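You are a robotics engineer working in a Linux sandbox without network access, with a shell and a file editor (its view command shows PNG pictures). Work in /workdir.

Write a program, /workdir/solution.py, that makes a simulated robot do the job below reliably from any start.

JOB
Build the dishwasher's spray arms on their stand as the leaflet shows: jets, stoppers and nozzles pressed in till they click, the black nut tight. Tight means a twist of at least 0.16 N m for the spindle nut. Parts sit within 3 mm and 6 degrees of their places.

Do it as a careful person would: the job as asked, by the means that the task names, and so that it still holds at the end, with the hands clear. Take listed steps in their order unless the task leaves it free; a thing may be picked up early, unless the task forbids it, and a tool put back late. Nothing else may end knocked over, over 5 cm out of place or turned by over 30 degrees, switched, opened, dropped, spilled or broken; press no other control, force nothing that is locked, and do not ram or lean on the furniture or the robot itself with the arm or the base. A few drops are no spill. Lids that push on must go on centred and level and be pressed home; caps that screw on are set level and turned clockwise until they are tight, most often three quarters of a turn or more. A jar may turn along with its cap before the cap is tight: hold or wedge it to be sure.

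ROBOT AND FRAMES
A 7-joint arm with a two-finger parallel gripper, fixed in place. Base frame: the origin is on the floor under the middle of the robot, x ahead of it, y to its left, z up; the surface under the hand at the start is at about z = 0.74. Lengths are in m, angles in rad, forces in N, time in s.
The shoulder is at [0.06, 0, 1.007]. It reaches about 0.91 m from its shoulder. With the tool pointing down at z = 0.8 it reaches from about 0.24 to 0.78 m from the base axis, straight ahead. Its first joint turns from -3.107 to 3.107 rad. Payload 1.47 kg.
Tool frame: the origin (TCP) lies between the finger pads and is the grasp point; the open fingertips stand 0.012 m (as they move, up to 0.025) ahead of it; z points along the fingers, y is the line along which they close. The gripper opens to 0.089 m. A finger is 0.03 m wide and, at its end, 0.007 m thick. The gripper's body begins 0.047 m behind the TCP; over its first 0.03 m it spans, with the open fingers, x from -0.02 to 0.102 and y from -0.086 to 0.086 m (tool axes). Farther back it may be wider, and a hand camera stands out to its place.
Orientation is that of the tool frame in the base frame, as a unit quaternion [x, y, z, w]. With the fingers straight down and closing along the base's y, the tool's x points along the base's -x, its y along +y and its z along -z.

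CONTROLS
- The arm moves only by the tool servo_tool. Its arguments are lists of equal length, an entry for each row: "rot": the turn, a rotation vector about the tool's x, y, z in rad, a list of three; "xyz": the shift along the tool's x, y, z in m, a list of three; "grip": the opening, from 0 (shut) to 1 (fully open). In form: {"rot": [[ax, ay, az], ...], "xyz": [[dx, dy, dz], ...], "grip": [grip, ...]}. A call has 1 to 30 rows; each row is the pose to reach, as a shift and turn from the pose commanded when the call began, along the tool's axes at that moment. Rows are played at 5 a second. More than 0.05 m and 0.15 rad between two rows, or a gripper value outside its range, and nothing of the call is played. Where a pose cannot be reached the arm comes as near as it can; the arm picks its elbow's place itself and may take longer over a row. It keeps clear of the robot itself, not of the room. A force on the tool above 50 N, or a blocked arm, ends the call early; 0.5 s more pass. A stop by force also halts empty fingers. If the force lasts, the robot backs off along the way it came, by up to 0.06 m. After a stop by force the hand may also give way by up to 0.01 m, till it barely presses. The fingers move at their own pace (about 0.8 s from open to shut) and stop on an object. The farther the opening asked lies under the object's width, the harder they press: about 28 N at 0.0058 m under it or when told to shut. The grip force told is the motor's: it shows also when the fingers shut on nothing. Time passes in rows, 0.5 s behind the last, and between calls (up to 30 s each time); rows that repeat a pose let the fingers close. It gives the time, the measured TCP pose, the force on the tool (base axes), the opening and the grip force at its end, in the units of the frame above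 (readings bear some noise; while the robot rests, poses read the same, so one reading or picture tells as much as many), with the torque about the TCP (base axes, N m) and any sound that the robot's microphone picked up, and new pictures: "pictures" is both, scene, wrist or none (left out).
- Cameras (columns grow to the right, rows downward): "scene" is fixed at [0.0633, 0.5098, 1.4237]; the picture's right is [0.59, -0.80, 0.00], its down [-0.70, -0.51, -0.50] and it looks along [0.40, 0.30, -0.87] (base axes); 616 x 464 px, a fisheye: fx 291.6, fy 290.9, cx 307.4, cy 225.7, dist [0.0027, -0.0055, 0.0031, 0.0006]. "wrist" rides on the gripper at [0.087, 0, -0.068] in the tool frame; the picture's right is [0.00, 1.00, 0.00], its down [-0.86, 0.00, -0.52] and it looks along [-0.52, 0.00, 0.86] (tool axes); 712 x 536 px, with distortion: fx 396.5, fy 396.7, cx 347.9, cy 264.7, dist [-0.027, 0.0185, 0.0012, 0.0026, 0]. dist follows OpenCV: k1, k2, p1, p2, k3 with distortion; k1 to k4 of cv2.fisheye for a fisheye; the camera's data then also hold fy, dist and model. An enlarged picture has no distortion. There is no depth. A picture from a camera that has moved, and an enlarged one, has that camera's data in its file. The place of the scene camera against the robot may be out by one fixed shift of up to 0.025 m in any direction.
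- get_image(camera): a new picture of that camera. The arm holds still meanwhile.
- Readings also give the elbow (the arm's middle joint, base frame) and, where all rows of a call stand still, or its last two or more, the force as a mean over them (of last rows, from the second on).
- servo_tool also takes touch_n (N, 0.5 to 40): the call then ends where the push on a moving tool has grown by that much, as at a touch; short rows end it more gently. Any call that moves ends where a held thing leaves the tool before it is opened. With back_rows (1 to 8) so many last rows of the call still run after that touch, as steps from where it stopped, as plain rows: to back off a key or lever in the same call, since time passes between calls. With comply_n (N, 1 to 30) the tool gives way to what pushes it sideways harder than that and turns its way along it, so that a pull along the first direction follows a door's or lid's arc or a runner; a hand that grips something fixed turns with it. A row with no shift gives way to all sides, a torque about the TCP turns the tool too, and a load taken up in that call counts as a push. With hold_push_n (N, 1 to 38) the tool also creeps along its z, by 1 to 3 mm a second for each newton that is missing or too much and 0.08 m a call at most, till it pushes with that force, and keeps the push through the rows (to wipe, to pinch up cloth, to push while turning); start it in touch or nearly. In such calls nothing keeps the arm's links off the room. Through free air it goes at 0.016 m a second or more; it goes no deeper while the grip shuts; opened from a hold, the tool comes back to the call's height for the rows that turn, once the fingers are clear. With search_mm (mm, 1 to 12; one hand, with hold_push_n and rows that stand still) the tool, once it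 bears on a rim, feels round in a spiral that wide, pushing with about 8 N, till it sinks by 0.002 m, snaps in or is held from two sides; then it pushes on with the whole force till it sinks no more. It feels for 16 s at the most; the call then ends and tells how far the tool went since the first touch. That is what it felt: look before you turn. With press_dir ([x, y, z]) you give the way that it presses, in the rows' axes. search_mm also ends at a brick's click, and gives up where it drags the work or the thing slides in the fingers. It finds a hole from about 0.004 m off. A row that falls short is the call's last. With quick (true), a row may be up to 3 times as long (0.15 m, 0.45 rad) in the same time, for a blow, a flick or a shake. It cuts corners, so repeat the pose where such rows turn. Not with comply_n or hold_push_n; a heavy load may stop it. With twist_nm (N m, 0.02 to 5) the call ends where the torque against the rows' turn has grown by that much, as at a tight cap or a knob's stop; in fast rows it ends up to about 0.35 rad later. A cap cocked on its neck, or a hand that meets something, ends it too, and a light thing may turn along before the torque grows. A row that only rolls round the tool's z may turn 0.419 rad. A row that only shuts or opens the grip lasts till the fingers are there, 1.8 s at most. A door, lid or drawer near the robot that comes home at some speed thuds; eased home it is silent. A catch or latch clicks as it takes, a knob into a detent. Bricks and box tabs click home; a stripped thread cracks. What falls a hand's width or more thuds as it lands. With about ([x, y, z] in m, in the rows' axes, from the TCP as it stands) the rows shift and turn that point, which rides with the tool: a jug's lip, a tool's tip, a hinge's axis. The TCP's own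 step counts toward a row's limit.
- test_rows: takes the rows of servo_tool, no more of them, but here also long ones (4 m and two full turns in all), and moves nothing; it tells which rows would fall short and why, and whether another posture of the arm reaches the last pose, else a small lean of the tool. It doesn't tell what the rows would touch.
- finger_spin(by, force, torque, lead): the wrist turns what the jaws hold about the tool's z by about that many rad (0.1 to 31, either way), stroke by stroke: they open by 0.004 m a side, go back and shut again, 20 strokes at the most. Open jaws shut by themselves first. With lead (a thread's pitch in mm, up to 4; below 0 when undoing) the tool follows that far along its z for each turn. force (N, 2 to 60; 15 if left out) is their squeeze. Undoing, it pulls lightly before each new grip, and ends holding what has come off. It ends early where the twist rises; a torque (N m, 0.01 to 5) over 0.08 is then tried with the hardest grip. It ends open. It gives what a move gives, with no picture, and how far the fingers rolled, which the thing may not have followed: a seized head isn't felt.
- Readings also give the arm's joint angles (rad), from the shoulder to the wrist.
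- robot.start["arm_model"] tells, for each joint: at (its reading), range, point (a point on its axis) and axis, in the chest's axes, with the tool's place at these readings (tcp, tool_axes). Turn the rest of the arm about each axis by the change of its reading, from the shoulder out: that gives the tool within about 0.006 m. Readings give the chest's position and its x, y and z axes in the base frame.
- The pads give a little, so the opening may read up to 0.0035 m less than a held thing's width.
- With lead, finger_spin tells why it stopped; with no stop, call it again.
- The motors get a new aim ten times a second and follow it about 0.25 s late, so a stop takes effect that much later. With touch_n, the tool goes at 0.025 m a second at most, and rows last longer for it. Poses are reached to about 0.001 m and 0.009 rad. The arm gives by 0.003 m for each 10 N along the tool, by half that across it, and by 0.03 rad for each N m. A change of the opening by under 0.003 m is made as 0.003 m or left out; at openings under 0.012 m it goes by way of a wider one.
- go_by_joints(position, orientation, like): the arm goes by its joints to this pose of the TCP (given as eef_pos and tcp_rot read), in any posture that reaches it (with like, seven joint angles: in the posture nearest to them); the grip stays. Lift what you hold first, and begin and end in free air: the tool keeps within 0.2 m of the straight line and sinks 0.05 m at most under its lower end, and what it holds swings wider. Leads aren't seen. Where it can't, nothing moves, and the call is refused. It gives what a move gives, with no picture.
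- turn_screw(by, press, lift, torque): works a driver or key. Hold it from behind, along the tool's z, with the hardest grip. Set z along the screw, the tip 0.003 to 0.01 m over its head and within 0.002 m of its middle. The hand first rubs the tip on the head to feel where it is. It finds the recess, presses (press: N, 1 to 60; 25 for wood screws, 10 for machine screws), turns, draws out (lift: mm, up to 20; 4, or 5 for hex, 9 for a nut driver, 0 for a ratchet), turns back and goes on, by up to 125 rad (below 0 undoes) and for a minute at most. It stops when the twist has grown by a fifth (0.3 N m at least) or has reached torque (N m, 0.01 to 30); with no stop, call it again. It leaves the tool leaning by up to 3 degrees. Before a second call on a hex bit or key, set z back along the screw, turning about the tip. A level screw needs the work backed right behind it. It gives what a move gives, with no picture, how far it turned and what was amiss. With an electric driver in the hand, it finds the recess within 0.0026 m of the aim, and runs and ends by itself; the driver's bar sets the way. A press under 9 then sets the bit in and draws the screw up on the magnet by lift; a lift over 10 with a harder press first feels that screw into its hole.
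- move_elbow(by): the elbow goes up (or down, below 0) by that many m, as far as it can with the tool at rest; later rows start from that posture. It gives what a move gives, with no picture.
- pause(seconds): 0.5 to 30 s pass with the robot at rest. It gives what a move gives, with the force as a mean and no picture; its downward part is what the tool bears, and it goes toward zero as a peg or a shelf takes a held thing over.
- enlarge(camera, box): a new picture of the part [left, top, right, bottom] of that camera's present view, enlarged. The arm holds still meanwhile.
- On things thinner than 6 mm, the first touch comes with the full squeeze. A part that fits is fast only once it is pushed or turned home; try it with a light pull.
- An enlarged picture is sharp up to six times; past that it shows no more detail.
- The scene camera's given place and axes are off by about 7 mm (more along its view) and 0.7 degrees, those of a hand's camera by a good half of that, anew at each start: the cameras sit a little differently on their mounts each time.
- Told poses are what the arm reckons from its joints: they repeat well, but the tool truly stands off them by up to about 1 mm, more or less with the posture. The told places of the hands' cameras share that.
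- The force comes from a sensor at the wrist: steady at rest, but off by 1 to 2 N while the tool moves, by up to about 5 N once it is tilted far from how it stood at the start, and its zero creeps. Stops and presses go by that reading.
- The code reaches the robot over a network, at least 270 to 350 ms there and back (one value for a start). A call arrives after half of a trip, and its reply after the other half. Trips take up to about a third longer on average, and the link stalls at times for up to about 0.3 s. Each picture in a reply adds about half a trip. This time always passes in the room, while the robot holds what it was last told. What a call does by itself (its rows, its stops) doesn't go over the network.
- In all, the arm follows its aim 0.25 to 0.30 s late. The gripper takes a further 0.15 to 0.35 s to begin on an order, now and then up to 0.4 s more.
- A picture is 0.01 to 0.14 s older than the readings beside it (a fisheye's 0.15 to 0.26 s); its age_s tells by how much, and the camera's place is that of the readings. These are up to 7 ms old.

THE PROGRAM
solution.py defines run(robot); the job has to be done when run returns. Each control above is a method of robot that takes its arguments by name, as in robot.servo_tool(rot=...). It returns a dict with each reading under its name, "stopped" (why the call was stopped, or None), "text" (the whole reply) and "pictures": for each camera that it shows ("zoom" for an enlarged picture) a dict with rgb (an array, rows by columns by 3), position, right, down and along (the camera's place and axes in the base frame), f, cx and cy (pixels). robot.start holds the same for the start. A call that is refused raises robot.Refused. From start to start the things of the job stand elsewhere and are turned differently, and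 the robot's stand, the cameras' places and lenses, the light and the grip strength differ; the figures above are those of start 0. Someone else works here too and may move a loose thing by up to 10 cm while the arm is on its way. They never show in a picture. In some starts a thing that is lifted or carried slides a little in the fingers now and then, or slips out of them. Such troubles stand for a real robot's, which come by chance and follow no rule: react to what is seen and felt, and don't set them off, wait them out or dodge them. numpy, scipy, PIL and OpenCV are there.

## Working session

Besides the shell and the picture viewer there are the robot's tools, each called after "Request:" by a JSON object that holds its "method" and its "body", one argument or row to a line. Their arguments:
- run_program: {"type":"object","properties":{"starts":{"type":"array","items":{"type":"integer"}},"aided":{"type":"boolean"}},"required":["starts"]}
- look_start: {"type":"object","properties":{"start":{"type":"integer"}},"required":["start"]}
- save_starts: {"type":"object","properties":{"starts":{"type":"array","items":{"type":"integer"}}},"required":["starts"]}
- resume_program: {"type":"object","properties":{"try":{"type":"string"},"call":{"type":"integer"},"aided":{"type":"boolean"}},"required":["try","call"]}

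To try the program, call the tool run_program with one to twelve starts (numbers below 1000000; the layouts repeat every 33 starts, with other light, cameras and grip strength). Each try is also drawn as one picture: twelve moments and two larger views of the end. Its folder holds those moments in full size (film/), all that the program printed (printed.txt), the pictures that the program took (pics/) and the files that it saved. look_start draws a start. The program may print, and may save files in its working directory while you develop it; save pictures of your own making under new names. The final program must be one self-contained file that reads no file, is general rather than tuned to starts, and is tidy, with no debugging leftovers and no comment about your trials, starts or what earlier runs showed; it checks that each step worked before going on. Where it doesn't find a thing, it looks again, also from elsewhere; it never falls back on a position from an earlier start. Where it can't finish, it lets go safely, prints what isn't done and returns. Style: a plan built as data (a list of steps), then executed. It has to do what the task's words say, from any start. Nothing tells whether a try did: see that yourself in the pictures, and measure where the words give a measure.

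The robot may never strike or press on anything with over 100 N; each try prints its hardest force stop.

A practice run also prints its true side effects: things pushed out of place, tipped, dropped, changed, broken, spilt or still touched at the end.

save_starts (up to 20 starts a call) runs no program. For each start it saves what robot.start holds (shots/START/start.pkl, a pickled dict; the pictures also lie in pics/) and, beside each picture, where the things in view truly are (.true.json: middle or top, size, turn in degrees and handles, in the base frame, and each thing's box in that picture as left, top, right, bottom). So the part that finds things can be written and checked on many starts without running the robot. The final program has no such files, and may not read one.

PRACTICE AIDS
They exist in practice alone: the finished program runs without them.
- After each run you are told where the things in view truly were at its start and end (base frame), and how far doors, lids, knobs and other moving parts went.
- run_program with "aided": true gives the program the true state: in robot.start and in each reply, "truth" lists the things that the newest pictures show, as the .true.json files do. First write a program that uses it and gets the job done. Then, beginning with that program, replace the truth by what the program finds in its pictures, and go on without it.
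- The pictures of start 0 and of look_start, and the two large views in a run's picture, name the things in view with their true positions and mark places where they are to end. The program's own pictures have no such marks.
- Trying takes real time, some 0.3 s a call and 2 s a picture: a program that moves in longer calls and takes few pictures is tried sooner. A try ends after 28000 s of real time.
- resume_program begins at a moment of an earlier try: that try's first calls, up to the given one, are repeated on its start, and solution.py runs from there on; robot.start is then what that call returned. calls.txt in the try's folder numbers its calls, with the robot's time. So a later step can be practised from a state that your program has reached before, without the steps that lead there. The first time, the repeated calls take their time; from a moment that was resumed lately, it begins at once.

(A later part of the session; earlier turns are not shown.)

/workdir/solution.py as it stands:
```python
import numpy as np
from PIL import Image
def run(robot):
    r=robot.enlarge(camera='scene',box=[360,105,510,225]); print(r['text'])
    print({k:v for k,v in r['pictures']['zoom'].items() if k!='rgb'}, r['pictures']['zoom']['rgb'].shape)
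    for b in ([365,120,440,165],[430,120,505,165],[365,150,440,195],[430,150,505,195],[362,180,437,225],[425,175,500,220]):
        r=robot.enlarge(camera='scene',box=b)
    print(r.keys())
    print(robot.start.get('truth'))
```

```bash
cd /workdir; ls -R runs/003_start0; cat runs/003_start0/printed.txt | head -c 1500; python3 -c "
from PIL import Image
import glob
fs=sorted(glob.glob('runs/003_start0/pics/*zoom*.png'))
print(fs)
W=Image.new('RGB',(1232,3*420))
for i,f in enumerate(fs[1:]):
    im=Image.open(f);print(im.size)
    W.paste(im.crop((0,98,616,518)),((i%2)*616,(i//2)*420))
W.save('/tmp/m.png')
"
```

```text
runs/003_start0:
calls.txt
film
film.png
pics
printed.txt
solution.py

runs/003_start0/film:
00_0s.png
01_0s.png
02_0s.png
03_0s.png
04_0s.png
05_0s.png
06_4s.png
07_4s.png
08_4s.png
09_4s.png
10_4s.png
11_4s.png

runs/003_start0/pics:
000_scene.json
000_scene.png
000_wrist.json
000_wrist.png
001_zoom.json
001_zoom.png
002_zoom.json
002_zoom.png
003_zoom.json
003_zoom.png
004_zoom.json
004_zoom.png
005_zoom.json
005_zoom.png
006_zoom.json
006_zoom.png
007_zoom.json
007_zoom.png
2.94 times; it has an f, cx and cy of its own
{'position': array([0.0633, 0.5098, 1.4237]), 'right': array([ 0.5939, -0.8045,  0.    ]), 'down': array([-0.6972, -0.5147, -0.4989]), 'along': array([ 0.4014,  0.2963, -0.8666]), 'f': 858.5, 'cx': -156.7, 'cy': 539.5, 'age_s': 0.203} (616, 616, 3)
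dict_keys(['stopped', 'text', '5.87 times; it has an f, cx and cy of its own', 'truth', 'pictures'])
[{'name': 'bearing ring', 'centre': [0.57, 0.134, 0.744], 'size': [0.032, 0.032, 0.009], 'yaw': 30.0, 'tilt': 0, 'foot_top_z': [0.74, 0.749]}, {'name': 'wash arm', 'centre': [0.553, 0.374, 0.749], 'size': [0.37, 0.048, 0.018], 'yaw': 138.0, 'tilt': 0, 'foot_top_z': [0.74, 0.758]}, {'name': 'spacer', 'centre': [0.778, 0.053, 0.753], 'size': [0.026, 0.026, 0.026], 'yaw': -165.0, 'tilt': 0, 'foot_top_z': [0.74, 0.766]}, {'name': 'rinse arm', 'centre': [0.358, 0.278, 0.748], 'size': [0.28, 0.034, 0.016], 'yaw': -39.0, 'tilt': 0, 'foot_top_z': [0.74, 0.756]}, {'name': 'bearing ring', 'centre': [0.676, -0.085, 0.744], 'size': [0.032, 0.032, 0.009], 'yaw': -159.0, 'tilt': 0, 'foot_top_z': [0.74, 0.749]}, {'name': 'wash jet', 'centre': [0.363, 0.656, 0.749], 'size': [0.017, 0.017, 0.024], 'yaw': 111.0, 'tilt': 90, 'foot_top_z': [0.737, 0.761]}, {'name': 'wash jet', 'centre': [0.424, 0.636, 0.748], 'size': [0.017, 0.017, 0.024], 'yaw': 148.0, 'tilt': 90, 'foot_top_z': [0.74, 0.757]}, {'name': 'wash jet', 'centre': [0.481, 0.358, 0.748], 'size': [0.017, 0.017, 0.024], 'yaw': 26.0, 'tilt': 90, 'foo['runs/003_start0/pics/001_zoom.png', 'runs/003_start0/pics/002_zoom.png', 'runs/003_start0/pics/003_zoom.png', 'runs/003_start0/pics/004_zoom.png', 'runs/003_start0/pics/005_zoom.png', 'runs/003_start0/pics/006_zoom.png', 'runs/003_start0/pics/007_zoom.png']
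(616, 616)
(616, 616)
(616, 616)
(616, 616)
(616, 616)
(616, 616)
```

View /tmp/m.png

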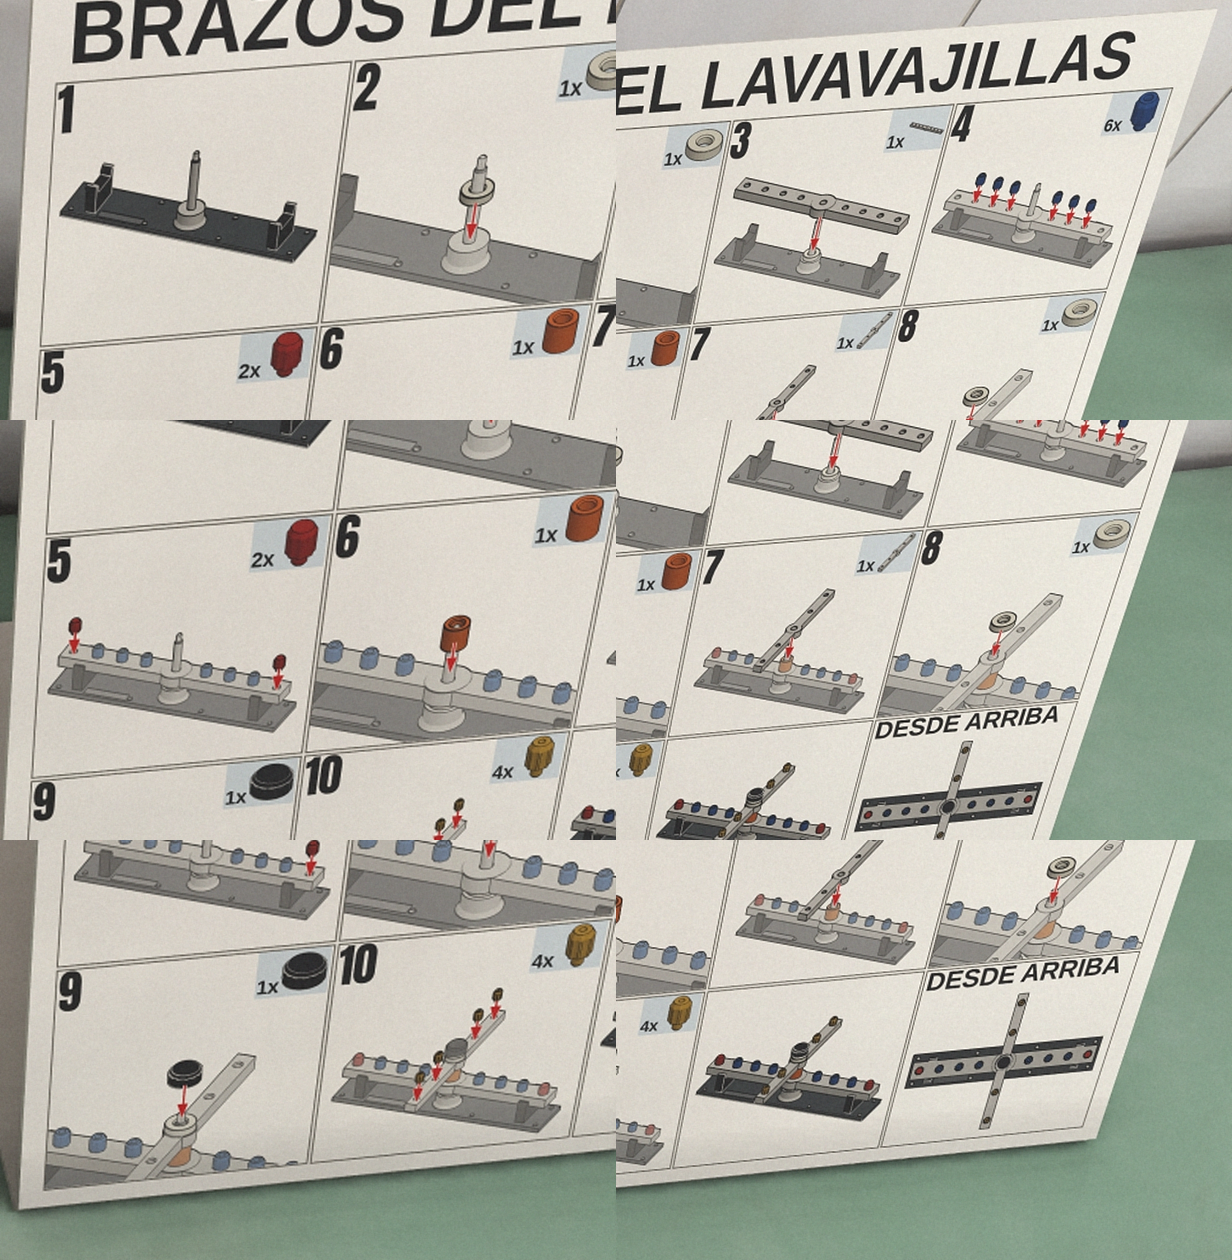

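```bash
cd /workdir; python3 - <<'E'
import json, pickle, numpy as np
from PIL import Image, ImageDraw
W=Image.new('RGB',(6*330,6*330),'white'); d=ImageDraw.Draw(W)
col={'wash jet':'blue','flush stopper':'red','rinse nozzle':'gold','spacer':'orange','bearing ring':'gray','spindle nut':'black'}
seen={}
far=[]
for i in range(33):
    T={}
    for c in ('scene','wrist'):
        for t in json.load(open(f'/workdir/shots/{i}/pics/000_{c}.true.json'))['things']:
            T[(t['name'],tuple(t['centre']))]=t
    ox,oy=(i%6)*330,(i//6)*330
    P=lambda x,y:(ox+190-y*220,oy+260-x*220)
    d.rectangle([ox,oy,ox+329,oy+329],outline='black'); d.text((ox+4,oy+4),str(i),fill='black')
    c=P(.06,0); d.ellipse([c[0]-4,c[1]-4,c[0]+4,c[1]+4],fill='green'); r=.72*220; d.ellipse([c[0]-r,c[1]-r,c[0]+r,c[1]+r],outline='lightgreen')
    for t in T.values():
        seen.setdefault(t['name'],t)
        x,y,z=t['centre']
        if t['name'] in col:
            p=P(x,y); d.ellipse([p[0]-3,p[1]-3,p[0]+3,p[1]+3],fill=col[t['name']])
            far.append((round(np.hypot(x-.06,y),3),i,t['name'],z))
        else:
            a=np.radians(t['yaw']);u=np.array([np.cos(a),np.sin(a)]);v=np.array([-u[1],u[0]])
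            d.polygon([P(*(np.array([x,y])+s1*u*t['size'][0]/2+s2*v*t['size'][1]/2)) for s1,s2 in((1,1),(1,-1),(-1,-1),(-1,1))],outline='purple')
W.save('/tmp/m.png')
for k,v in seen.items(): print(v)
far.sort(); print(far[:10]); print(far[-30:])
print([f for f in far if f[3]>0.7535])
for i in (0,1,5):
    s=pickle.load(open(f'/workdir/shots/{i}/start.pkl','rb')); print(s['arm_model'],s['chest position'],s['chest axes']); print({k:v for k,v in s['pictures']['wrist'].items() if k!='rgb'},s['pictures']['wrist']['rgb'].shape)
print([pickle.load(open(f'/workdir/shots/{i}/start.pkl','rb'))['chest position'][2] for i in range(33)])
E
```

```text
{'name': 'bearing ring', 'centre': [0.57, 0.134, 0.744], 'size': [0.032, 0.032, 0.009], 'yaw': 30.0, 'tilt': 0, 'foot_top_z': [0.74, 0.749], 'box': [328, 270, 352, 294]}
{'name': 'wash arm', 'centre': [0.553, 0.374, 0.749], 'size': [0.37, 0.048, 0.018], 'yaw': 138.0, 'tilt': 0, 'foot_top_z': [0.74, 0.758], 'box': [408, 162, 665, 360]}
{'name': 'spacer', 'centre': [0.778, 0.053, 0.753], 'size': [0.026, 0.026, 0.026], 'yaw': -165.0, 'tilt': 0, 'foot_top_z': [0.74, 0.766], 'box': [282, 381, 299, 404]}
{'name': 'rinse arm', 'centre': [0.358, 0.278, 0.748], 'size': [0.28, 0.034, 0.016], 'yaw': -39.0, 'tilt': 0, 'foot_top_z': [0.74, 0.756], 'box': [379, -4, 592, 221]}
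{'name': 'wash jet', 'centre': [0.363, 0.656, 0.749], 'size': [0.017, 0.017, 0.024], 'yaw': 111.0, 'tilt': 90, 'foot_top_z': [0.737, 0.761]}
{'name': 'flush stopper', 'centre': [0.208, 0.682, 0.748], 'size': [0.017, 0.017, 0.024], 'yaw': -154.0, 'tilt': 90, 'foot_top_z': [0.74, 0.757]}
{'name': 'rinse nozzle', 'centre': [0.721, -0.045, 0.747], 'size': [0.014, 0.014, 0.023], 'yaw': 98.0, 'tilt': 90, 'foot_top_z': [0.74, 0.754], 'box': [219, 359, 235, 369]}
{'name': 'spindle nut', 'centre': [0.524, -0.464, 0.75], 'size': [0.034, 0.034, 0.019], 'yaw': 136.0, 'tilt': 0, 'foot_top_z': [0.74, 0.759], 'box': [108, 252, 142, 283]}
{'name': 'nozzle board', 'centre': [0.535, -0.3, 0.747], 'size': [0.094, 0.094, 0.014], 'yaw': -90.0, 'tilt': 0, 'foot_top_z': [0.74, 0.754], 'box': [221, 235, 312, 310]}
{'name': 'jet board', 'centre': [0.212, 0.495, 0.747], 'size': [0.094, 0.194, 0.014], 'yaw': -45.0, 'tilt': 0, 'foot_top_z': [0.74, 0.754], 'box': [426, -11, 583, 74]}
{'name': 'leaflet', 'centre': [0.65, 0.547, 0.873], 'size': [0.42, 0.193, 0.265], 'yaw': -45.0, 'tilt': 0, 'foot_top_z': [0.74, 1.005], 'box': [305, 191, 718, 545]}
[(np.float64(0.261), 12, 'wash jet', 0.748), (np.float64(0.273), 17, 'rinse nozzle', 0.747), (np.float64(0.276), 9, 'wash jet', 0.748), (np.float64(0.293), 9, 'wash jet', 0.748), (np.float64(0.294), 31, 'flush stopper', 0.748), (np.float64(0.299), 21, 'wash jet', 0.748), (np.float64(0.304), 31, 'rinse nozzle', 0.747), (np.float64(0.305), 3, 'rinse nozzle', 0.747), (np.float64(0.305), 12, 'wash jet', 0.749), (np.float64(0.308), 29, 'wash jet', 0.749)]
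[(np.float64(0.755), 30, 'flush stopper', 0.748), (np.float64(0.758), 18, 'spindle nut', 0.75), (np.float64(0.764), 8, 'wash jet', 0.748), (np.float64(0.765), 17, 'wash jet', 0.748), (np.float64(0.775), 10, 'bearing ring', 0.744), (np.float64(0.776), 13, 'wash jet', 0.748), (np.float64(0.777), 11, 'bearing ring', 0.744), (np.float64(0.777), 12, 'spacer', 0.753), (np.float64(0.779), 4, 'bearing ring', 0.744), (np.float64(0.779), 11, 'spacer', 0.753), (np.float64(0.782), 25, 'wash jet', 0.748), (np.float64(0.789), 20, 'rinse nozzle', 0.747), (np.float64(0.79), 30, 'rinse nozzle', 0.747), (np.float64(0.791), 32, 'spacer', 0.753), (np.float64(0.792), 10, 'rinse nozzle', 0.747), (np.float64(0.794), 27, 'rinse nozzle', 0.747), (np.float64(0.796), 22, 'wash jet', 0.748), (np.float64(0.797), 9, 'spacer', 0.753), (np.float64(0.798), 8, 'spacer', 0.753), (np.float64(0.802), 22, 'rinse nozzle', 0.747), (np.float64(0.804), 23, 'bearing ring', 0.744), (np.float64(0.81), 16, 'rinse nozzle', 0.747), (np.float64(0.814), 1, 'wash jet', 0.748), (np.float64(0.814), 1, 'wash jet', 0.748), (np.float64(0.82), 10, 'rinse nozzle', 0.747), (np.float64(0.822), 21, 'rinse nozzle', 0.747), (np.float64(0.83), 11, 'rinse nozzle', 0.747), (np.float64(0.83), 27, 'spacer', 0.753), (np.float64(0.851), 24, 'rinse nozzle', 0.747), (np.float64(0.857), 25, 'wash jet', 0.748)]
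[(np.float64(0.421), 32, 'wash jet', 0.756), (np.float64(0.434), 9, 'flush stopper', 0.756), (np.float64(0.434), 19, 'rinse nozzle', 0.755), (np.float64(0.438), 21, 'wash jet', 0.756), (np.float64(0.439), 26, 'rinse nozzle', 0.755), (np.float64(0.443), 2, 'rinse nozzle', 0.755), (np.float64(0.445), 2, 'flush stopper', 0.756), (np.float64(0.45), 31, 'wash jet', 0.756), (np.float64(0.451), 13, 'rinse nozzle', 0.755), (np.float64(0.453), 14, 'rinse nozzle', 0.755), (np.float64(0.453), 15, 'rinse nozzle', 0.755), (np.float64(0.455), 5, 'flush stopper', 0.756), (np.float64(0.456), 29, 'flush stopper', 0.756), (np.float64(0.46), 6, 'wash jet', 0.756), (np.float64(0.463), 26, 'wash jet', 0.756), (np.float64(0.465), 32, 'flush stopper', 0.756), (np.float64(0.466), 10, 'wash jet', 0.756), (np.float64(0.468), 26, 'wash jet', 0.756), (np.float64(0.47), 21, 'flush stopper', 0.756), (np.float64(0.474), 27, 'rinse nozzle', 0.755), (np.float64(0.48), 9, 'rinse nozzle', 0.755), (np.float64(0.481), 10, 'wash jet', 0.756), (np.float64(0.481), 22, 'rinse nozzle', 0.755), (np.float64(0.482), 14, 'wash jet', 0.756), (np.float64(0.483), 12, 'wash jet', 0.756), (np.float64(0.487), 19, 'rinse nozzle', 0.755), (np.float64(0.488), 20, 'rinse nozzle', 0.755), (np.float64(0.489), 16, 'wash jet', 0.756), (np.float64(0.494), 22, 'wash jet', 0.756), (np.float64(0.497), 27, 'wash jet', 0.756), (np.float64(0.499), 27, 'flush stopper', 0.756), (np.float64(0.501), 27, 'wash jet', 0.756), (np.float64(0.502), 0, 'wash jet', 0.756), (np.float64(0.503), 5, 'wash jet', 0.756), (np.float64(0.507), 10, 'wash jet', 0.758), (np.float64(0.528), 3, 'wash jet', 0.756), (np.float64(0.53), 14, 'rinse nozzle', 0.755), (np.float64(0.547), 24, 'wash jet', 0.756), (np.float64(0.548), 27, 'wash jet', 0.756), (np.float64(0.55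), 22, 'rinse nozzle', 0.755), (np.float64(0.555), 25, 'rinse nozzle', 0.755), (np.float64(0.562), 1, 'rinse nozzle', 0.755), (np.float64(0.562), 1, 'wash jet', 0.756), (np.float64(0.579), 8, 'wash jet', 0.756)]
{'at': [1.2158, -0.5592, -0.53075, 2.00556, -0.27262, 1.62857, -2.40384], 'range': [[-3.05433, 3.05433], [-2.02458, 2.05949], [-3.05433, 3.05433], [-0.05236, 3.15905], [-3.05433, 3.05433], [-1.65806, 3.10669], [-3.05433, 3.05433]], 'point': [[0.06, 0.0, 0.0], [0.06, 0.0, 0.0], [0.006, -0.1457, 0.2484], [0.0442, -0.119, 0.2724], [0.308, 0.0927, 0.3667], [0.308, 0.0927, 0.3667], [0.3643, 0.1439, 0.2697]], 'axis': [[0.0, 0.0, 1.0], [-0.9377, 0.3476, 0.0], [-0.1844, -0.4974, 0.8477], [-0.6595, 0.7021, 0.2685], [0.7386, 0.6717, 0.0578], [-0.6728, 0.7399, -0.0002], [0.0002, -0.0001, -1.0]], 'slides': [False, False, False, False, False, False, False], 'tcp': [0.3643, 0.1438, 0.1199], 'tool_axes': [[-1.0, -0.0002, -0.0002], [-0.0002, 1.0, -0.0001], [0.0002, -0.0001, -1.0]]} [-0.0, 0.0001, 1.0069] [[1.0, 0.0002, 0.0], [-0.0002, 1.0, 0.0], [0.0, 0.0, 1.0]]
{'position': array([0.278 , 0.1444, 1.1951]), 'right': array([-1.5e-03,  1.0e+00, -8.0e-04]), 'down': array([0.8565, 0.0017, 0.5162]), 'along': array([ 5.162e-01,  1.000e-04, -8.565e-01]), 'f': 396.5, 'cx': 347.9, 'cy': 264.7, 'fy': 396.7, 'dist': array([-0.027 ,  0.0185,  0.0012,  0.0026,  0.    ]), 'model': 'radial', 'age_s': 0.033} (536, 712, 3)
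{'at': [-0.67405, -0.33807, 0.07226, 2.08898, 0.02461, 1.38998, 2.5302], 'range': [[-3.05433, 3.05433], [-2.02458, 2.05949], [-3.05433, 3.05433], [-0.05236, 3.15905], [-3.05433, 3.05433], [-1.65806, 3.10669], [-3.05433, 3.05433]], 'point': [[0.06, 0.0, 0.0], [0.06, 0.0, 0.0], [-0.0159, 0.0606, 0.2764], [0.0251, 0.0328, 0.2938], [0.3137, -0.1667, 0.3084], [0.3137, -0.1667, 0.3084], [0.3759, -0.2103, 0.2114]], 'axis': [[0.0, 0.0, 1.0], [0.6242, 0.7813, 0.0], [-0.2591, 0.207, 0.9434], [0.5693, 0.8218, -0.0239], [0.8061, -0.5637, -0.18], [0.5731, 0.8195, 0.0002], [0.0001, 0.0002, -1.0]], 'slides': [False, False, False, False, False, False, False], 'tcp': [0.376, -0.2103, 0.0616], 'tool_axes': [[-1.0, -0.0011, -0.0001], [-0.0011, 1.0, 0.0002], [0.0001, 0.0002, -1.0]]} [-0.0001, -0.0, 1.007] [[1.0, 0.0, 0.0], [0.0, 1.0, 0.0], [0.0, 0.0, 1.0]]
{'position': array([ 0.29  , -0.2101,  1.1369]), 'right': array([1.0e-04, 1.0e+00, 1.2e-03]), 'down': array([ 8.551e-01, -7.000e-04,  5.186e-01]), 'along': array([ 0.5186,  0.0011, -0.8551]), 'f': 396.5, 'cx': 347.9, 'cy': 264.7, 'fy': 396.7, 'dist': array([-0.027 ,  0.0185,  0.0012,  0.0026,  0.    ]), 'model': 'radial', 'age_s': 0.04} (536, 712, 3)
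{'at': [0.95714, -0.19705, 0.00977, 1.87693, 0.00175, 1.46171, -2.17538], 'range': [[-3.05433, 3.05433], [-2.02458, 2.05949], [-3.05433, 3.05433], [-0.05236, 3.15905], [-3.05433, 3.05433], [-1.65806, 3.10669], [-3.05433, 3.05433]], 'point': [[0.06, 0.0, 0.0], [0.06, 0.0, 0.0], [0.027, -0.0469, 0.2873], [0.0562, -0.0045, 0.2976], [0.2543, 0.2827, 0.3374], [0.2543, 0.2827, 0.3374], [0.2975, 0.3452, 0.2404]], 'axis': [[0.0, 0.0, 1.0], [-0.8176, 0.5758, 0.0], [-0.1128, -0.1601, 0.9806], [-0.823, 0.568, -0.0019], [0.5648, 0.818, -0.1088], [-0.8229, 0.5682, -0.0002], [0.0002, 0.0, -1.0]], 'slides': [False, False, False, False, False, False, False], 'tcp': [0.2975, 0.3452, 0.0906], 'tool_axes': [[-1.0, -0.0002, -0.0002], [-0.0002, 1.0, 0.0], [0.0002, 0.0, -1.0]]} [0.0, 0.0, 1.007] [[1.0, 0.0002, 0.0], [-0.0002, 1.0, 0.0], [0.0, 0.0, 1.0]]
{'position': array([0.2109, 0.3459, 1.1659]), 'right': array([-9.e-04,  1.e+00, -3.e-04]), 'down': array([0.8556, 0.001 , 0.5176]), 'along': array([ 5.176e-01,  3.000e-04, -8.556e-01]), 'f': 396.5, 'cx': 347.9, 'cy': 264.7, 'fy': 396.7, 'dist': array([-0.027 ,  0.0185,  0.0012,  0.0026,  0.    ]), 'model': 'radial', 'age_s': 0.033} (536, 712, 3)
[1.0069, 1.007, 1.0069, 1.007, 1.0071, 1.007, 1.007, 1.0068, 1.007, 1.0068, 1.007, 1.0069, 1.0072, 1.0073, 1.007, 1.0071, 1.0069, 1.007, 1.0068, 1.007, 1.0071, 1.0071, 1.007, 1.0071, 1.0071, 1.007, 1.007, 1.007, 1.0068, 1.0069, 1.0071, 1.0068, 1.0071]
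```

View /tmp/m.png

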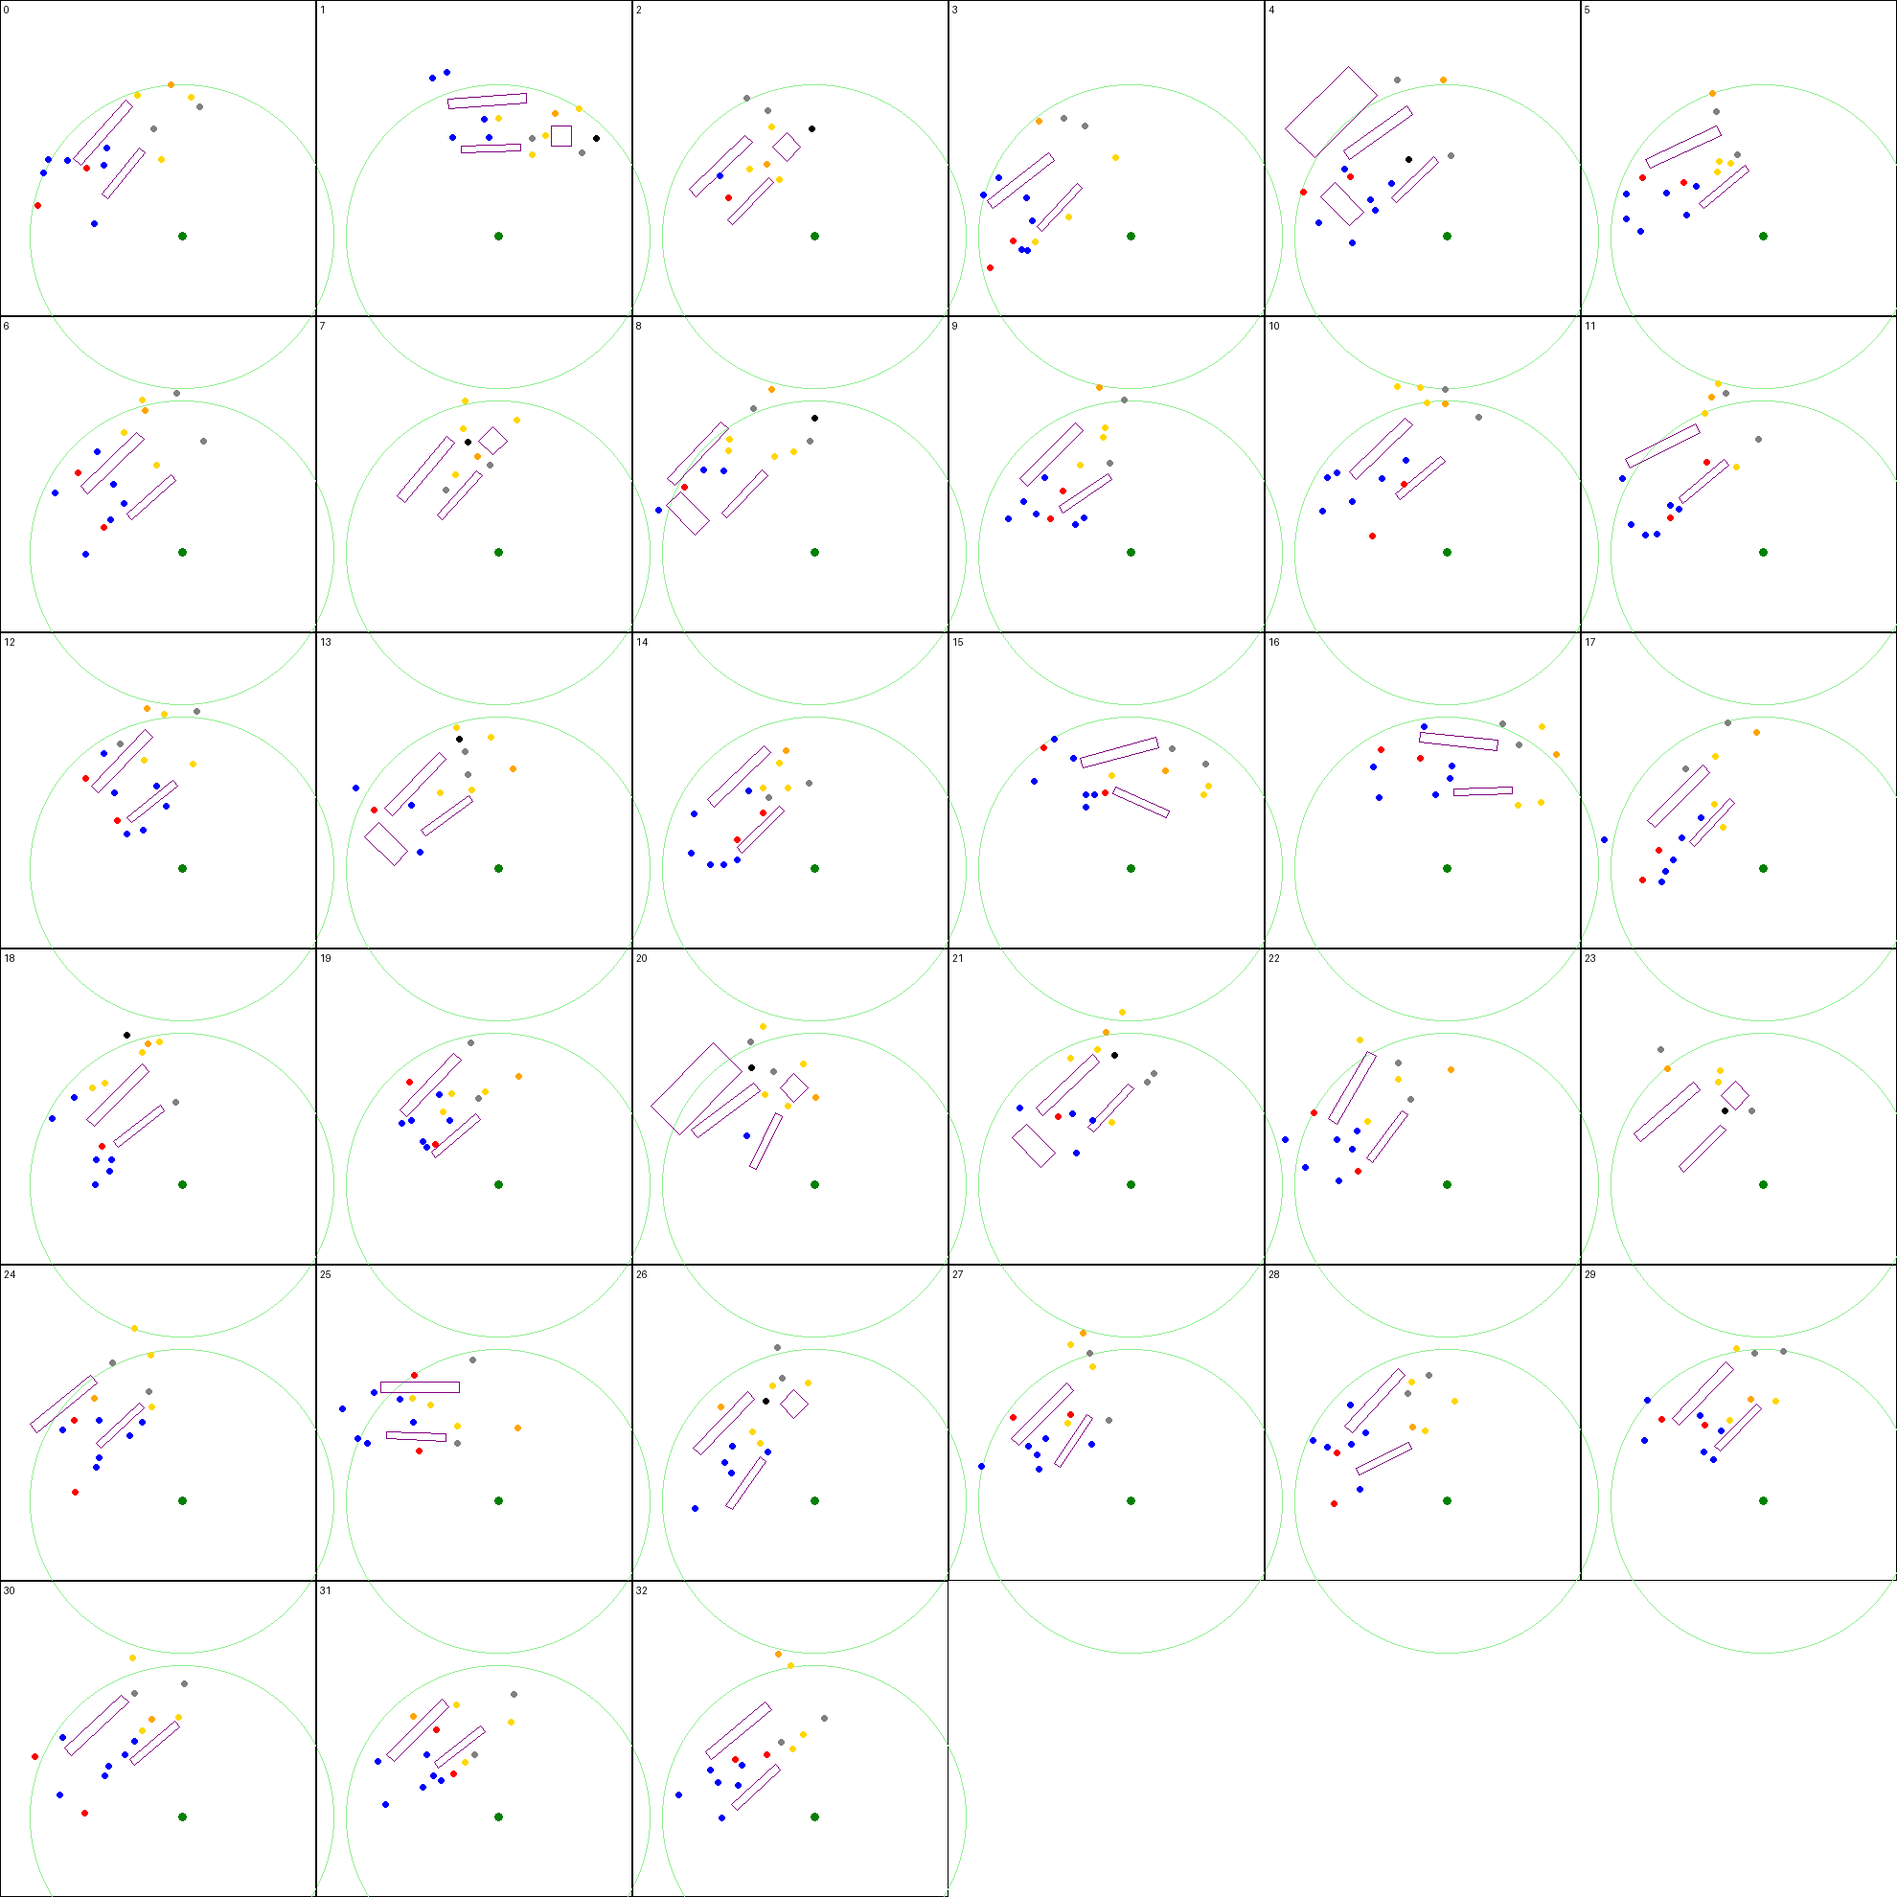

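```bash
mkdir -p /workdir/dev && cd /workdir/dev; cat > lib0.py <<'E'
import numpy as np, cv2, pickle, time
from scipy.spatial.transform import Rotation as Rot
np.set_printoptions(precision=4,suppress=True,linewidth=160)
UP=np.array([0,0,1.])
def unit(v):
    v=np.asarray(v,float); return v/np.linalg.norm(v)
def rv(v): return Rot.from_rotvec(v).as_matrix()
def tool(yaw,lean=0.0):
    """yaw: heading of tool -x (camera looks toward it); lean>0: fingers swing toward heading (camera side down)."""
    R0=np.diag([-1.,1,-1])
    return rv([0,0,yaw])@rv([0,-lean,0])@R0
class H:
    def __init__(s,robot):
        s.r=robot; s.take(robot.start); s.cp,s.cR=s.p.copy(),s.R.copy(); s.grip=min(1,s.o/0.089); s.n=0; s.log=[]
    def take(s,r):
        if 'eef_pos' in r:
            s.p=np.array(r['eef_pos']); s.R=Rot.from_quat(r['tcp_rot']).as_matrix(); s.o=r['opening']; s.q=np.array(r['joint angles']); s.f=np.array(r['wrist_force'])
        s.last=r; return r
    def goj(s,p,R,like=None):
        kw={} if like is None else {'like':[float(x) for x in like]}
        r=s.take(s.r.go_by_joints(position=[float(x) for x in p],orientation=Rot.from_matrix(R).as_quat().tolist(),**kw))
        s.cp,s.cR=np.array(p,float),R.copy(); return r
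    def move(s,p=None,R=None,grip=None,step=0.04,astep=0.14,hold=0,**kw):
        p=s.cp if p is None else np.array(p,float); R=s.cR if R is None else R
        if grip is not None: s.grip=float(np.clip(grip/0.089,0,1))
        while True:
            d=s.cR.T@(p-s.cp); w=Rot.from_matrix(s.cR.T@R).as_rotvec()
            n=max(1,int(np.ceil(max(np.linalg.norm(d)/step,np.linalg.norm(w)/astep))))
            m=min(n,30-hold); fr=[(i+1)/n for i in range(m)]+[m/n]*hold
            r=s.take(s.r.servo_tool(rot=[(w*f).tolist() for f in fr],xyz=[(d*f).tolist() for f in fr],grip=[s.grip]*len(fr),**kw))
            s.cp=s.cp+s.cR@d*m/n; s.cR=s.cR@rv(w*m/n)
            if r['stopped'] or kw.get('hold_push_n'): s.cp,s.cR=s.p.copy(),s.R.copy(); return r
            if m==n: return r
    def pic(s,tag=''):
        r=s.r.get_image(camera='wrist'); P=r['pictures']['wrist']; P['tp']=s.p.copy(); P['tR']=s.R.copy(); P['tag']=tag; P['o']=s.o; P['truth']=r.get('truth'); s.log.append(P); return P
    def zoom(s,box,tag='',cam='wrist'):
        r=s.r.enlarge(camera=cam,box=[int(b) for b in box]); P=r['pictures']['zoom']; P['tp']=s.p.copy(); P['tR']=s.R.copy(); P['tag']=tag;P['o']=s.o; P['truth']=r.get('truth'); s.log.append(P); return P
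    def cam(s):
        return s.p+s.R@np.array([.087,0,-.068]), s.R@np.array([[0,1,0],[-.8565,0,-.5162],[-.5162,0,.8565]]).T
    def zoom_at(s,X,half,tag=''):
        c,Rc=s.cam(); v=Rc.T@(np.array(X)-c); u=396.5*v[:2]/v[2]+[347.9,264.7]; h=396.5*half/v[2]
        u=np.clip(u,h,np.array([712,536])-h)
        return s.zoom([u[0]-h,u[1]-h,u[0]+h,u[1]+h],tag)
    def view(s,X,R,dist):
        """TCP position that puts X on the camera's axis"""
        return np.array(X)-R@(np.array([.087,0,-.068])+dist*np.array([-.5162,0,.8565]))
    def dump(s): pickle.dump(s.log,open('log.pkl','wb'))
    def show(s,tag=''):
        print(tag,'p',s.p,'err',(s.p-s.cp)*1e3,'rerr',Rot.from_matrix(s.R@s.cR.T).as_rotvec(),'o',s.o,'f',s.f,'q',s.q,s.last['stopped'])
E
cat > e1.py <<'E'
def run(robot):
    h=H(robot)
    T=robot.start['truth']
    S=np.array([0.455,0.315,0.78]); yaw=np.radians(45)
    R=tool(yaw,-0.54)
    r=h.goj(h.view(S,R,0.42),R); print(r['text']); h.show('top'); h.pic('top')
    h.move(); h.show('again')
    h.zoom_at(S,0.07,'stand top')
    R=tool(yaw,0.3)
    r=h.move(h.view(S+[0,0,0.02],R,0.25),R); print(r['text']); h.show('side'); h.pic('side')
    h.zoom_at(S+[0,0,0.02],0.08,'stand side')
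    h.zoom_at(S+[0.11,-0.11,0.0],0.05,'cradle')
    for name,X in (('jet',[0.121,0.415,0.748]),('stopper',[0.208,0.682,0.748]),('nozzle',[0.424,0.099,0.747]),('ring',[0.57,0.134,0.744]),('nut',[0.615,0.19,0.75]),('spacer',[0.778,0.053,0.753])):
        yaw=np.arctan2(X[1],X[0]-.06)
        R=tool(yaw,0)
        h.move([h.cp[0],h.cp[1],0.95])
        p=h.view(X,R,0.2)
        h.move([p[0],p[1],0.95],R); h.move(p,R); h.show(name)
        h.pic(name)
        h.zoom_at(X,0.03,name)
    h.dump()
E
cat lib0.py e1.py > ../solution.py
```

```text
(no output)
```

Request:
{"method": "run_program", "body": {
  "starts": [0],
  "aided": true
}}

```text
start 0: the program crashed; ended at 0 s after 1 calls; force stops 0; side effects: none; picture: runs/004_start0/film.png
truly, at the start (base frame, m): bearing ring middle [0.57, 0.134, 0.744], turned 30.0 degrees; wash arm middle [0.553, 0.374, 0.749], turned 138.0 degrees; spacer middle [0.778, 0.053, 0.753], turned -165.0 degrees; rinse arm middle [0.358, 0.278, 0.748], turned -39.0 degrees; bearing ring middle [0.676, -0.085, 0.744], turned -159.0 degrees; wash jet middle [0.363, 0.656, 0.749], turned 111.0 degrees; wash jet middle [0.424, 0.636, 0.748], turned 148.0 degrees; wash jet middle [0.481, 0.358, 0.748], turned 26.0 degrees; wash jet middle [0.121, 0.415, 0.748], turned 146.0 degrees; wash jet middle [0.4, 0.37, 0.756], turned -100.0 degrees; wash jet middle [0.419, 0.544, 0.748], turned 75.0 degrees; flush stopper middle [0.208, 0.682, 0.748], turned -154.0 degrees; flush stopper middle [0.383, 0.452, 0.748], turned -178.0 degrees; rinse nozzle middle [0.721, -0.045, 0.747], turned 98.0 degrees; rinse nozzle middle [0.424, 0.099, 0.747], turned -21.0 degrees; rinse nozzle middle [0.73, 0.212, 0.747], turned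 -33.0 degrees
truly, at the end (base frame, m): bearing ring middle [0.57, 0.134, 0.744], turned 30.0 degrees; wash arm middle [0.553, 0.374, 0.749], turned 138.0 degrees; spacer middle [0.778, 0.053, 0.753], turned -165.0 degrees; rinse arm middle [0.358, 0.278, 0.748], turned -39.0 degrees; bearing ring middle [0.676, -0.085, 0.744], turned -159.0 degrees; wash jet middle [0.363, 0.656, 0.749], turned 111.0 degrees; wash jet middle [0.424, 0.636, 0.748], turned 148.0 degrees; wash jet middle [0.481, 0.358, 0.748], turned 26.0 degrees; wash jet middle [0.121, 0.415, 0.748], turned 146.0 degrees; wash jet middle [0.4, 0.37, 0.756], turned -100.0 degrees; wash jet middle [0.419, 0.544, 0.748], turned 75.0 degrees; flush stopper middle [0.208, 0.682, 0.748], turned -154.0 degrees; flush stopper middle [0.383, 0.452, 0.748], turned -178.0 degrees; rinse nozzle middle [0.721, -0.045, 0.747], turned 98.0 degrees; rinse nozzle middle [0.424, 0.099, 0.747], turned -21.0 degrees; rinse nozzle middle [0.73, 0.212, 0.747], turned -33.0 degrees
Traceback (most recent call last):
  File "solution.py", line 55, in run
    r=h.goj(h.view(S,R,0.42),R); print(r['text']); h.show('top'); h.pic('top')
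  File "solution.py", line 21, in goj
    r=s.take(s.r.go_by_joints(position=[float(x) for x in p],orientation=Rot.from_matrix(R).as_quat().tolist(),**kw))
             ~~~~~~~~~~~~~~~~^^^^^^^^^^^^^^^^^^^^^^^^^^^^^^^^^^^^^^^^^^^^^^^^^^^^^^^^^^^^^^^^^^^^^^^^^^^^^^^^^^^^^^^
Refused: it found no way there; nothing moved
```

```bash
cd /workdir/dev; python3 - <<'E'
s=open('lib0.py').read()
a=s.index('def tool(');b=s.index('class H')
s=s[:a]+'''def tool(yaw,lean=0.0):
    """yaw: heading of tool +x (camera side); lean>0: fingers swing toward heading (camera side up)."""
    return rv([0,0,yaw])@rv([0,-lean,0])@np.diag([1.,-1,-1])
'''+s[b:]
open('lib0.py','w').write(s)
E
cat > e1.py <<'E'
def run(robot):
    h=H(robot)
    T=robot.start['truth']
    S=np.array([0.455,0.315,0.78]); yaw=np.radians(45)
    R=tool(yaw,0.54)
    r=h.goj(h.view(S,R,0.42),R,like=[0.7,0,0,1.5,0,1.0,0]); print(r['text']); h.show('top'); h.pic('top')
    h.move(); h.show('again')
    h.zoom_at(S,0.07,'stand top')
    R=tool(yaw,1.2)
    r=h.move(h.view(S+[0,0,0.02],R,0.22),R); print(r['text']); h.show('side'); h.pic('side')
    h.zoom_at(S+[0,0,0.02],0.08,'stand side')
    h.zoom_at(S+[0.11,-0.11,0.0],0.05,'cradle')
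    h.move(h.cp+[0,0,0.1])
    for name,X in (('jet',[0.121,0.415,0.748]),('stopper',[0.208,0.682,0.748]),('nozzle',[0.424,0.099,0.747]),('ring',[0.57,0.134,0.744]),('nut',[0.615,0.19,0.75]),('spacer',[0.778,0.053,0.753])):
        yaw=np.arctan2(X[1],X[0]-.06)
        R=tool(yaw,0.54 if name not in ('nut','spacer','ring') else 1.0)
        h.move([h.cp[0],h.cp[1],0.95])
        p=h.view(X,R,0.2)
        h.move([p[0],p[1],0.95],R); h.move(p,R); h.show(name)
        h.pic(name)
        h.zoom_at(X,0.03,name)
    h.dump()
E
cat lib0.py e1.py > ../solution.py
```

```text
(no output)
```

Request:
{"method": "run_program", "body": {
  "starts": [0],
  "aided": true
}}

```text
start 0: the program ran to its end; ended at 51 s after 39 calls; force stops 0; side effects: none; picture: runs/005_start0/film.png
truly, at the start (base frame, m): bearing ring middle [0.57, 0.134, 0.744], turned 30.0 degrees; wash arm middle [0.553, 0.374, 0.749], turned 138.0 degrees; spacer middle [0.778, 0.053, 0.753], turned -165.0 degrees; rinse arm middle [0.358, 0.278, 0.748], turned -39.0 degrees; bearing ring middle [0.676, -0.085, 0.744], turned -159.0 degrees; wash jet middle [0.363, 0.656, 0.749], turned 111.0 degrees; wash jet middle [0.424, 0.636, 0.748], turned 148.0 degrees; wash jet middle [0.481, 0.358, 0.748], turned 26.0 degrees; wash jet middle [0.121, 0.415, 0.748], turned 146.0 degrees; wash jet middle [0.4, 0.37, 0.756], turned -100.0 degrees; wash jet middle [0.419, 0.544, 0.748], turned 75.0 degrees; flush stopper middle [0.208, 0.682, 0.748], turned -154.0 degrees; flush stopper middle [0.383, 0.452, 0.748], turned -178.0 degrees; rinse nozzle middle [0.721, -0.045, 0.747], turned 98.0 degrees; rinse nozzle middle [0.424, 0.099, 0.747], turned -21.0 degrees; rinse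 nozzle middle [0.73, 0.212, 0.747], turned -33.0 degrees
truly, at the end (base frame, m): bearing ring middle [0.57, 0.134, 0.744], turned 30.0 degrees; wash arm middle [0.553, 0.374, 0.749], turned 138.0 degrees; spacer middle [0.778, 0.053, 0.753], turned -165.0 degrees; rinse arm middle [0.358, 0.278, 0.748], turned -39.0 degrees; bearing ring middle [0.676, -0.085, 0.744], turned -159.0 degrees; wash jet middle [0.363, 0.656, 0.749], turned 111.0 degrees; wash jet middle [0.424, 0.636, 0.748], turned 148.0 degrees; wash jet middle [0.481, 0.358, 0.748], turned 26.0 degrees; wash jet middle [0.121, 0.415, 0.748], turned 146.0 degrees; wash jet middle [0.4, 0.37, 0.756], turned -100.0 degrees; wash jet middle [0.419, 0.544, 0.748], turned 75.0 degrees; flush stopper middle [0.208, 0.682, 0.748], turned -154.0 degrees; flush stopper middle [0.383, 0.452, 0.748], turned -178.0 degrees; rinse nozzle middle [0.721, -0.045, 0.747], turned 98.0 degrees; rinse nozzle middle [0.424, 0.099, 0.747], turned -21.0 degrees; rinse nozzle middle [0.765, 0.121, 0.747], turned -88.0 degrees
t: 3.0
eef_pos: [0.4279, 0.2874, 1.097]
tcp_rot: [0.891, 0.369, 0.246, -0.101]
wrist_force: [0.1, -0.1, 0.0]
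torque: [0.0, -0.02, 0.04]
opening: 0.0888
finger_force: 0.1
joint angles: [-0.065, -0.524, 0.578, 2.267, 0.553, 0.852, -0.532]
elbow: [-0.0459, 0.0361, 1.2831]
chest position: [-0.0, 0.0001, 1.0069]
chest axes: [[1.0, 0.0, 0.0], [0.0, 1.0, 0.0], [0.0, 0.0, 1.0]]
top p [0.4279 0.2874 1.097 ] err [ 0.2331 -0.2669  0.0437] rerr [-0.0024  0.0002 -0.0006] o 0.0888 f [ 0.1 -0.1  0. ] q [-0.065 -0.524  0.578  2.267  0.553  0.852 -0.532] None
again p [0.4276 0.2875 1.0971] err [-0.0669 -0.1669  0.1437] rerr [-0.002  -0.0023  0.0018] o 0.0888 f [ 0.1 -0.1 -0.2] q [-0.065 -0.525  0.576  2.267  0.553  0.85  -0.534] None
t: 7.7
eef_pos: [0.3819, 0.2424, 0.8687]
tcp_rot: [0.762, 0.317, 0.522, -0.215]
wrist_force: [-0.3, -0.5, -0.1]
torque: [0.0, -0.08, 0.09]
opening: 0.0888
finger_force: 0.0
joint angles: [-0.049, -0.293, 0.677, 2.941, 2.822, 0.82, -2.817]
elbow: [0.0161, 0.0351, 1.2989]
joints allow a turn about the tool's z of: [6.109, -0.175]
chest position: [-0.0001, 0.0001, 1.0069]
chest axes: [[1.0, 0.0, 0.0001], [0.0, 1.0, 0.0], [-0.0001, 0.0, 1.0]]
side p [0.3819 0.2424 0.8687] err [-0.5368 -0.0368  0.3026] rerr [-0.0024 -0.0022  0.0008] o 0.0888 f [-0.3 -0.5 -0.1] q [-0.049 -0.293  0.677  2.941  2.822  0.82  -2.817] None
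jet p [0.1152 0.3762 0.8439] err [-0.1021 -0.0355 -1.0509] rerr [ 0.      0.0027 -0.0017] o 0.0888 f [ 0.   0.1 -0.3] q [ 1.854 -0.087 -0.208  2.58   2.314 -0.173 -2.136] None
stopper p [0.1373 0.446  0.9416] err [ -62.3908 -197.7102   96.6491] rerr [ 0.0091 -0.0011  0.0549] o 0.0888 f [-0.2  0.3 -0.1] q [ 3.047 -0.159 -1.494  2.124  2.704 -0.513 -2.716] None
nozzle p [ 0.3524 -0.0997  0.9373] err [ -33.7924 -188.4172   93.3491] rerr [ 0.0102 -0.0002  0.0521] o 0.0888 f [ 0.  -0.3 -0.3] q [ 1.257 -1.484 -0.923  2.63   1.925 -1.316 -2.606] None
ring p [ 0.4586 -0.0684  0.9073] err [ -35.816  -182.5407   93.8213] rerr [ 0.0053 -0.0027  0.0525] o 0.0888 f [ 0.2 -0.3 -0.1] q [ 1.222 -1.592 -1.236  2.813  1.23  -0.897 -2.34 ] None
nut p [ 0.5029 -0.0156  0.9138] err [ -38.1632 -180.2883   94.3213] rerr [0.0067 0.001  0.052 ] o 0.0888 f [ 0.5 -0.1 -0.1] q [ 1.464 -1.45  -1.281  2.733  1.105 -0.866 -2.145] None
spacer p [ 0.6675 -0.1248  0.9163] err [ -32.5626 -172.047    93.8213] rerr [ 0.0125 -0.0003  0.0494] o 0.0888 f [ 0.  -0.4 -0.3] q [ 1.798 -1.367 -1.463  2.084  1.059 -0.81  -2.197] None
```

```bash
cd /workdir; ls runs/005_start0 runs/005_start0/pics; cat runs/005_start0/calls.txt | cut -c1-200 | head -50; cat > dev/mont.py <<'E'
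import sys
from PIL import Image
def mont(fs,cols=3,out='/tmp/m.png',scale=1.0):
    ims=[Image.open(f).convert('RGB') if isinstance(f,str) else Image.fromarray(f) for f in fs]
    ims=[i.resize((int(i.width*scale),int(i.height*scale)),Image.LANCZOS) if scale!=1 else i for i in ims]
    w=max(i.width for i in ims);h=max(i.height for i in ims)
    W=Image.new('RGB',(w*cols,h*((len(ims)+cols-1)//cols)))
    for k,i in enumerate(ims): W.paste(i,((k%cols)*w,(k//cols)*h))
    W.save(out)
if __name__=='__main__':
    mont(sys.argv[3:],int(sys.argv[1]),scale=float(sys.argv[2]))
E
python3 dev/mont.py 3 0.9 $(ls runs/005_start0/pics/*.png | tail -n +3 | head -6)
```

```text
runs/005_start0:
calls.txt
film
film.png
log.pkl
pics
printed.txt
solution.py

runs/005_start0/pics:
000_scene.json
000_scene.png
000_wrist.json
000_wrist.png
002_wrist.json
002_wrist.png
004_zoom.json
004_zoom.png
007_wrist.json
007_wrist.png
008_zoom.json
008_zoom.png
009_zoom.json
009_zoom.png
015_wrist.json
015_wrist.png
016_zoom.json
016_zoom.png
021_wrist.json
021_wrist.png
022_zoom.json
022_zoom.png
028_wrist.json
028_wrist.png
029_zoom.json
029_zoom.png
034_wrist.json
034_wrist.png
035_zoom.json
035_zoom.png
040_wrist.json
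040_wrist.png
041_zoom.json
041_zoom.png
046_wrist.json
046_wrist.png
047_zoom.json
047_zoom.png
1 3.0 s go_by_joints
2 3.4 s get_image
3 4.6 s servo_tool
4 5.0 s enlarge
5 7.7 s servo_tool
6 8.0 s get_image
7 8.5 s enlarge
8 9.0 s enlarge
9 11.4 s servo_tool
10 12.5 s servo_tool
11 15.1 s servo_tool
12 16.8 s servo_tool
13 17.1 s get_image
14 17.6 s enlarge
15 20.2 s servo_tool
16 21.9 s servo_tool
17 22.9 s servo_tool
18 23.3 s get_image
19 23.8 s enlarge
20 25.4 s servo_tool
21 29.3 s servo_tool
22 31.6 s servo_tool
23 31.9 s get_image
24 32.4 s enlarge
25 34.0 s servo_tool
26 35.7 s servo_tool
27 37.5 s servo_tool
28 37.8 s get_image
29 38.3 s enlarge
30 40.2 s servo_tool
31 41.5 s servo_tool
32 43.1 s servo_tool
33 43.5 s get_image
34 44.0 s enlarge
35 45.8 s servo_tool
36 47.8 s servo_tool
37 49.4 s servo_tool
38 49.7 s get_image
39 50.2 s enlarge
```

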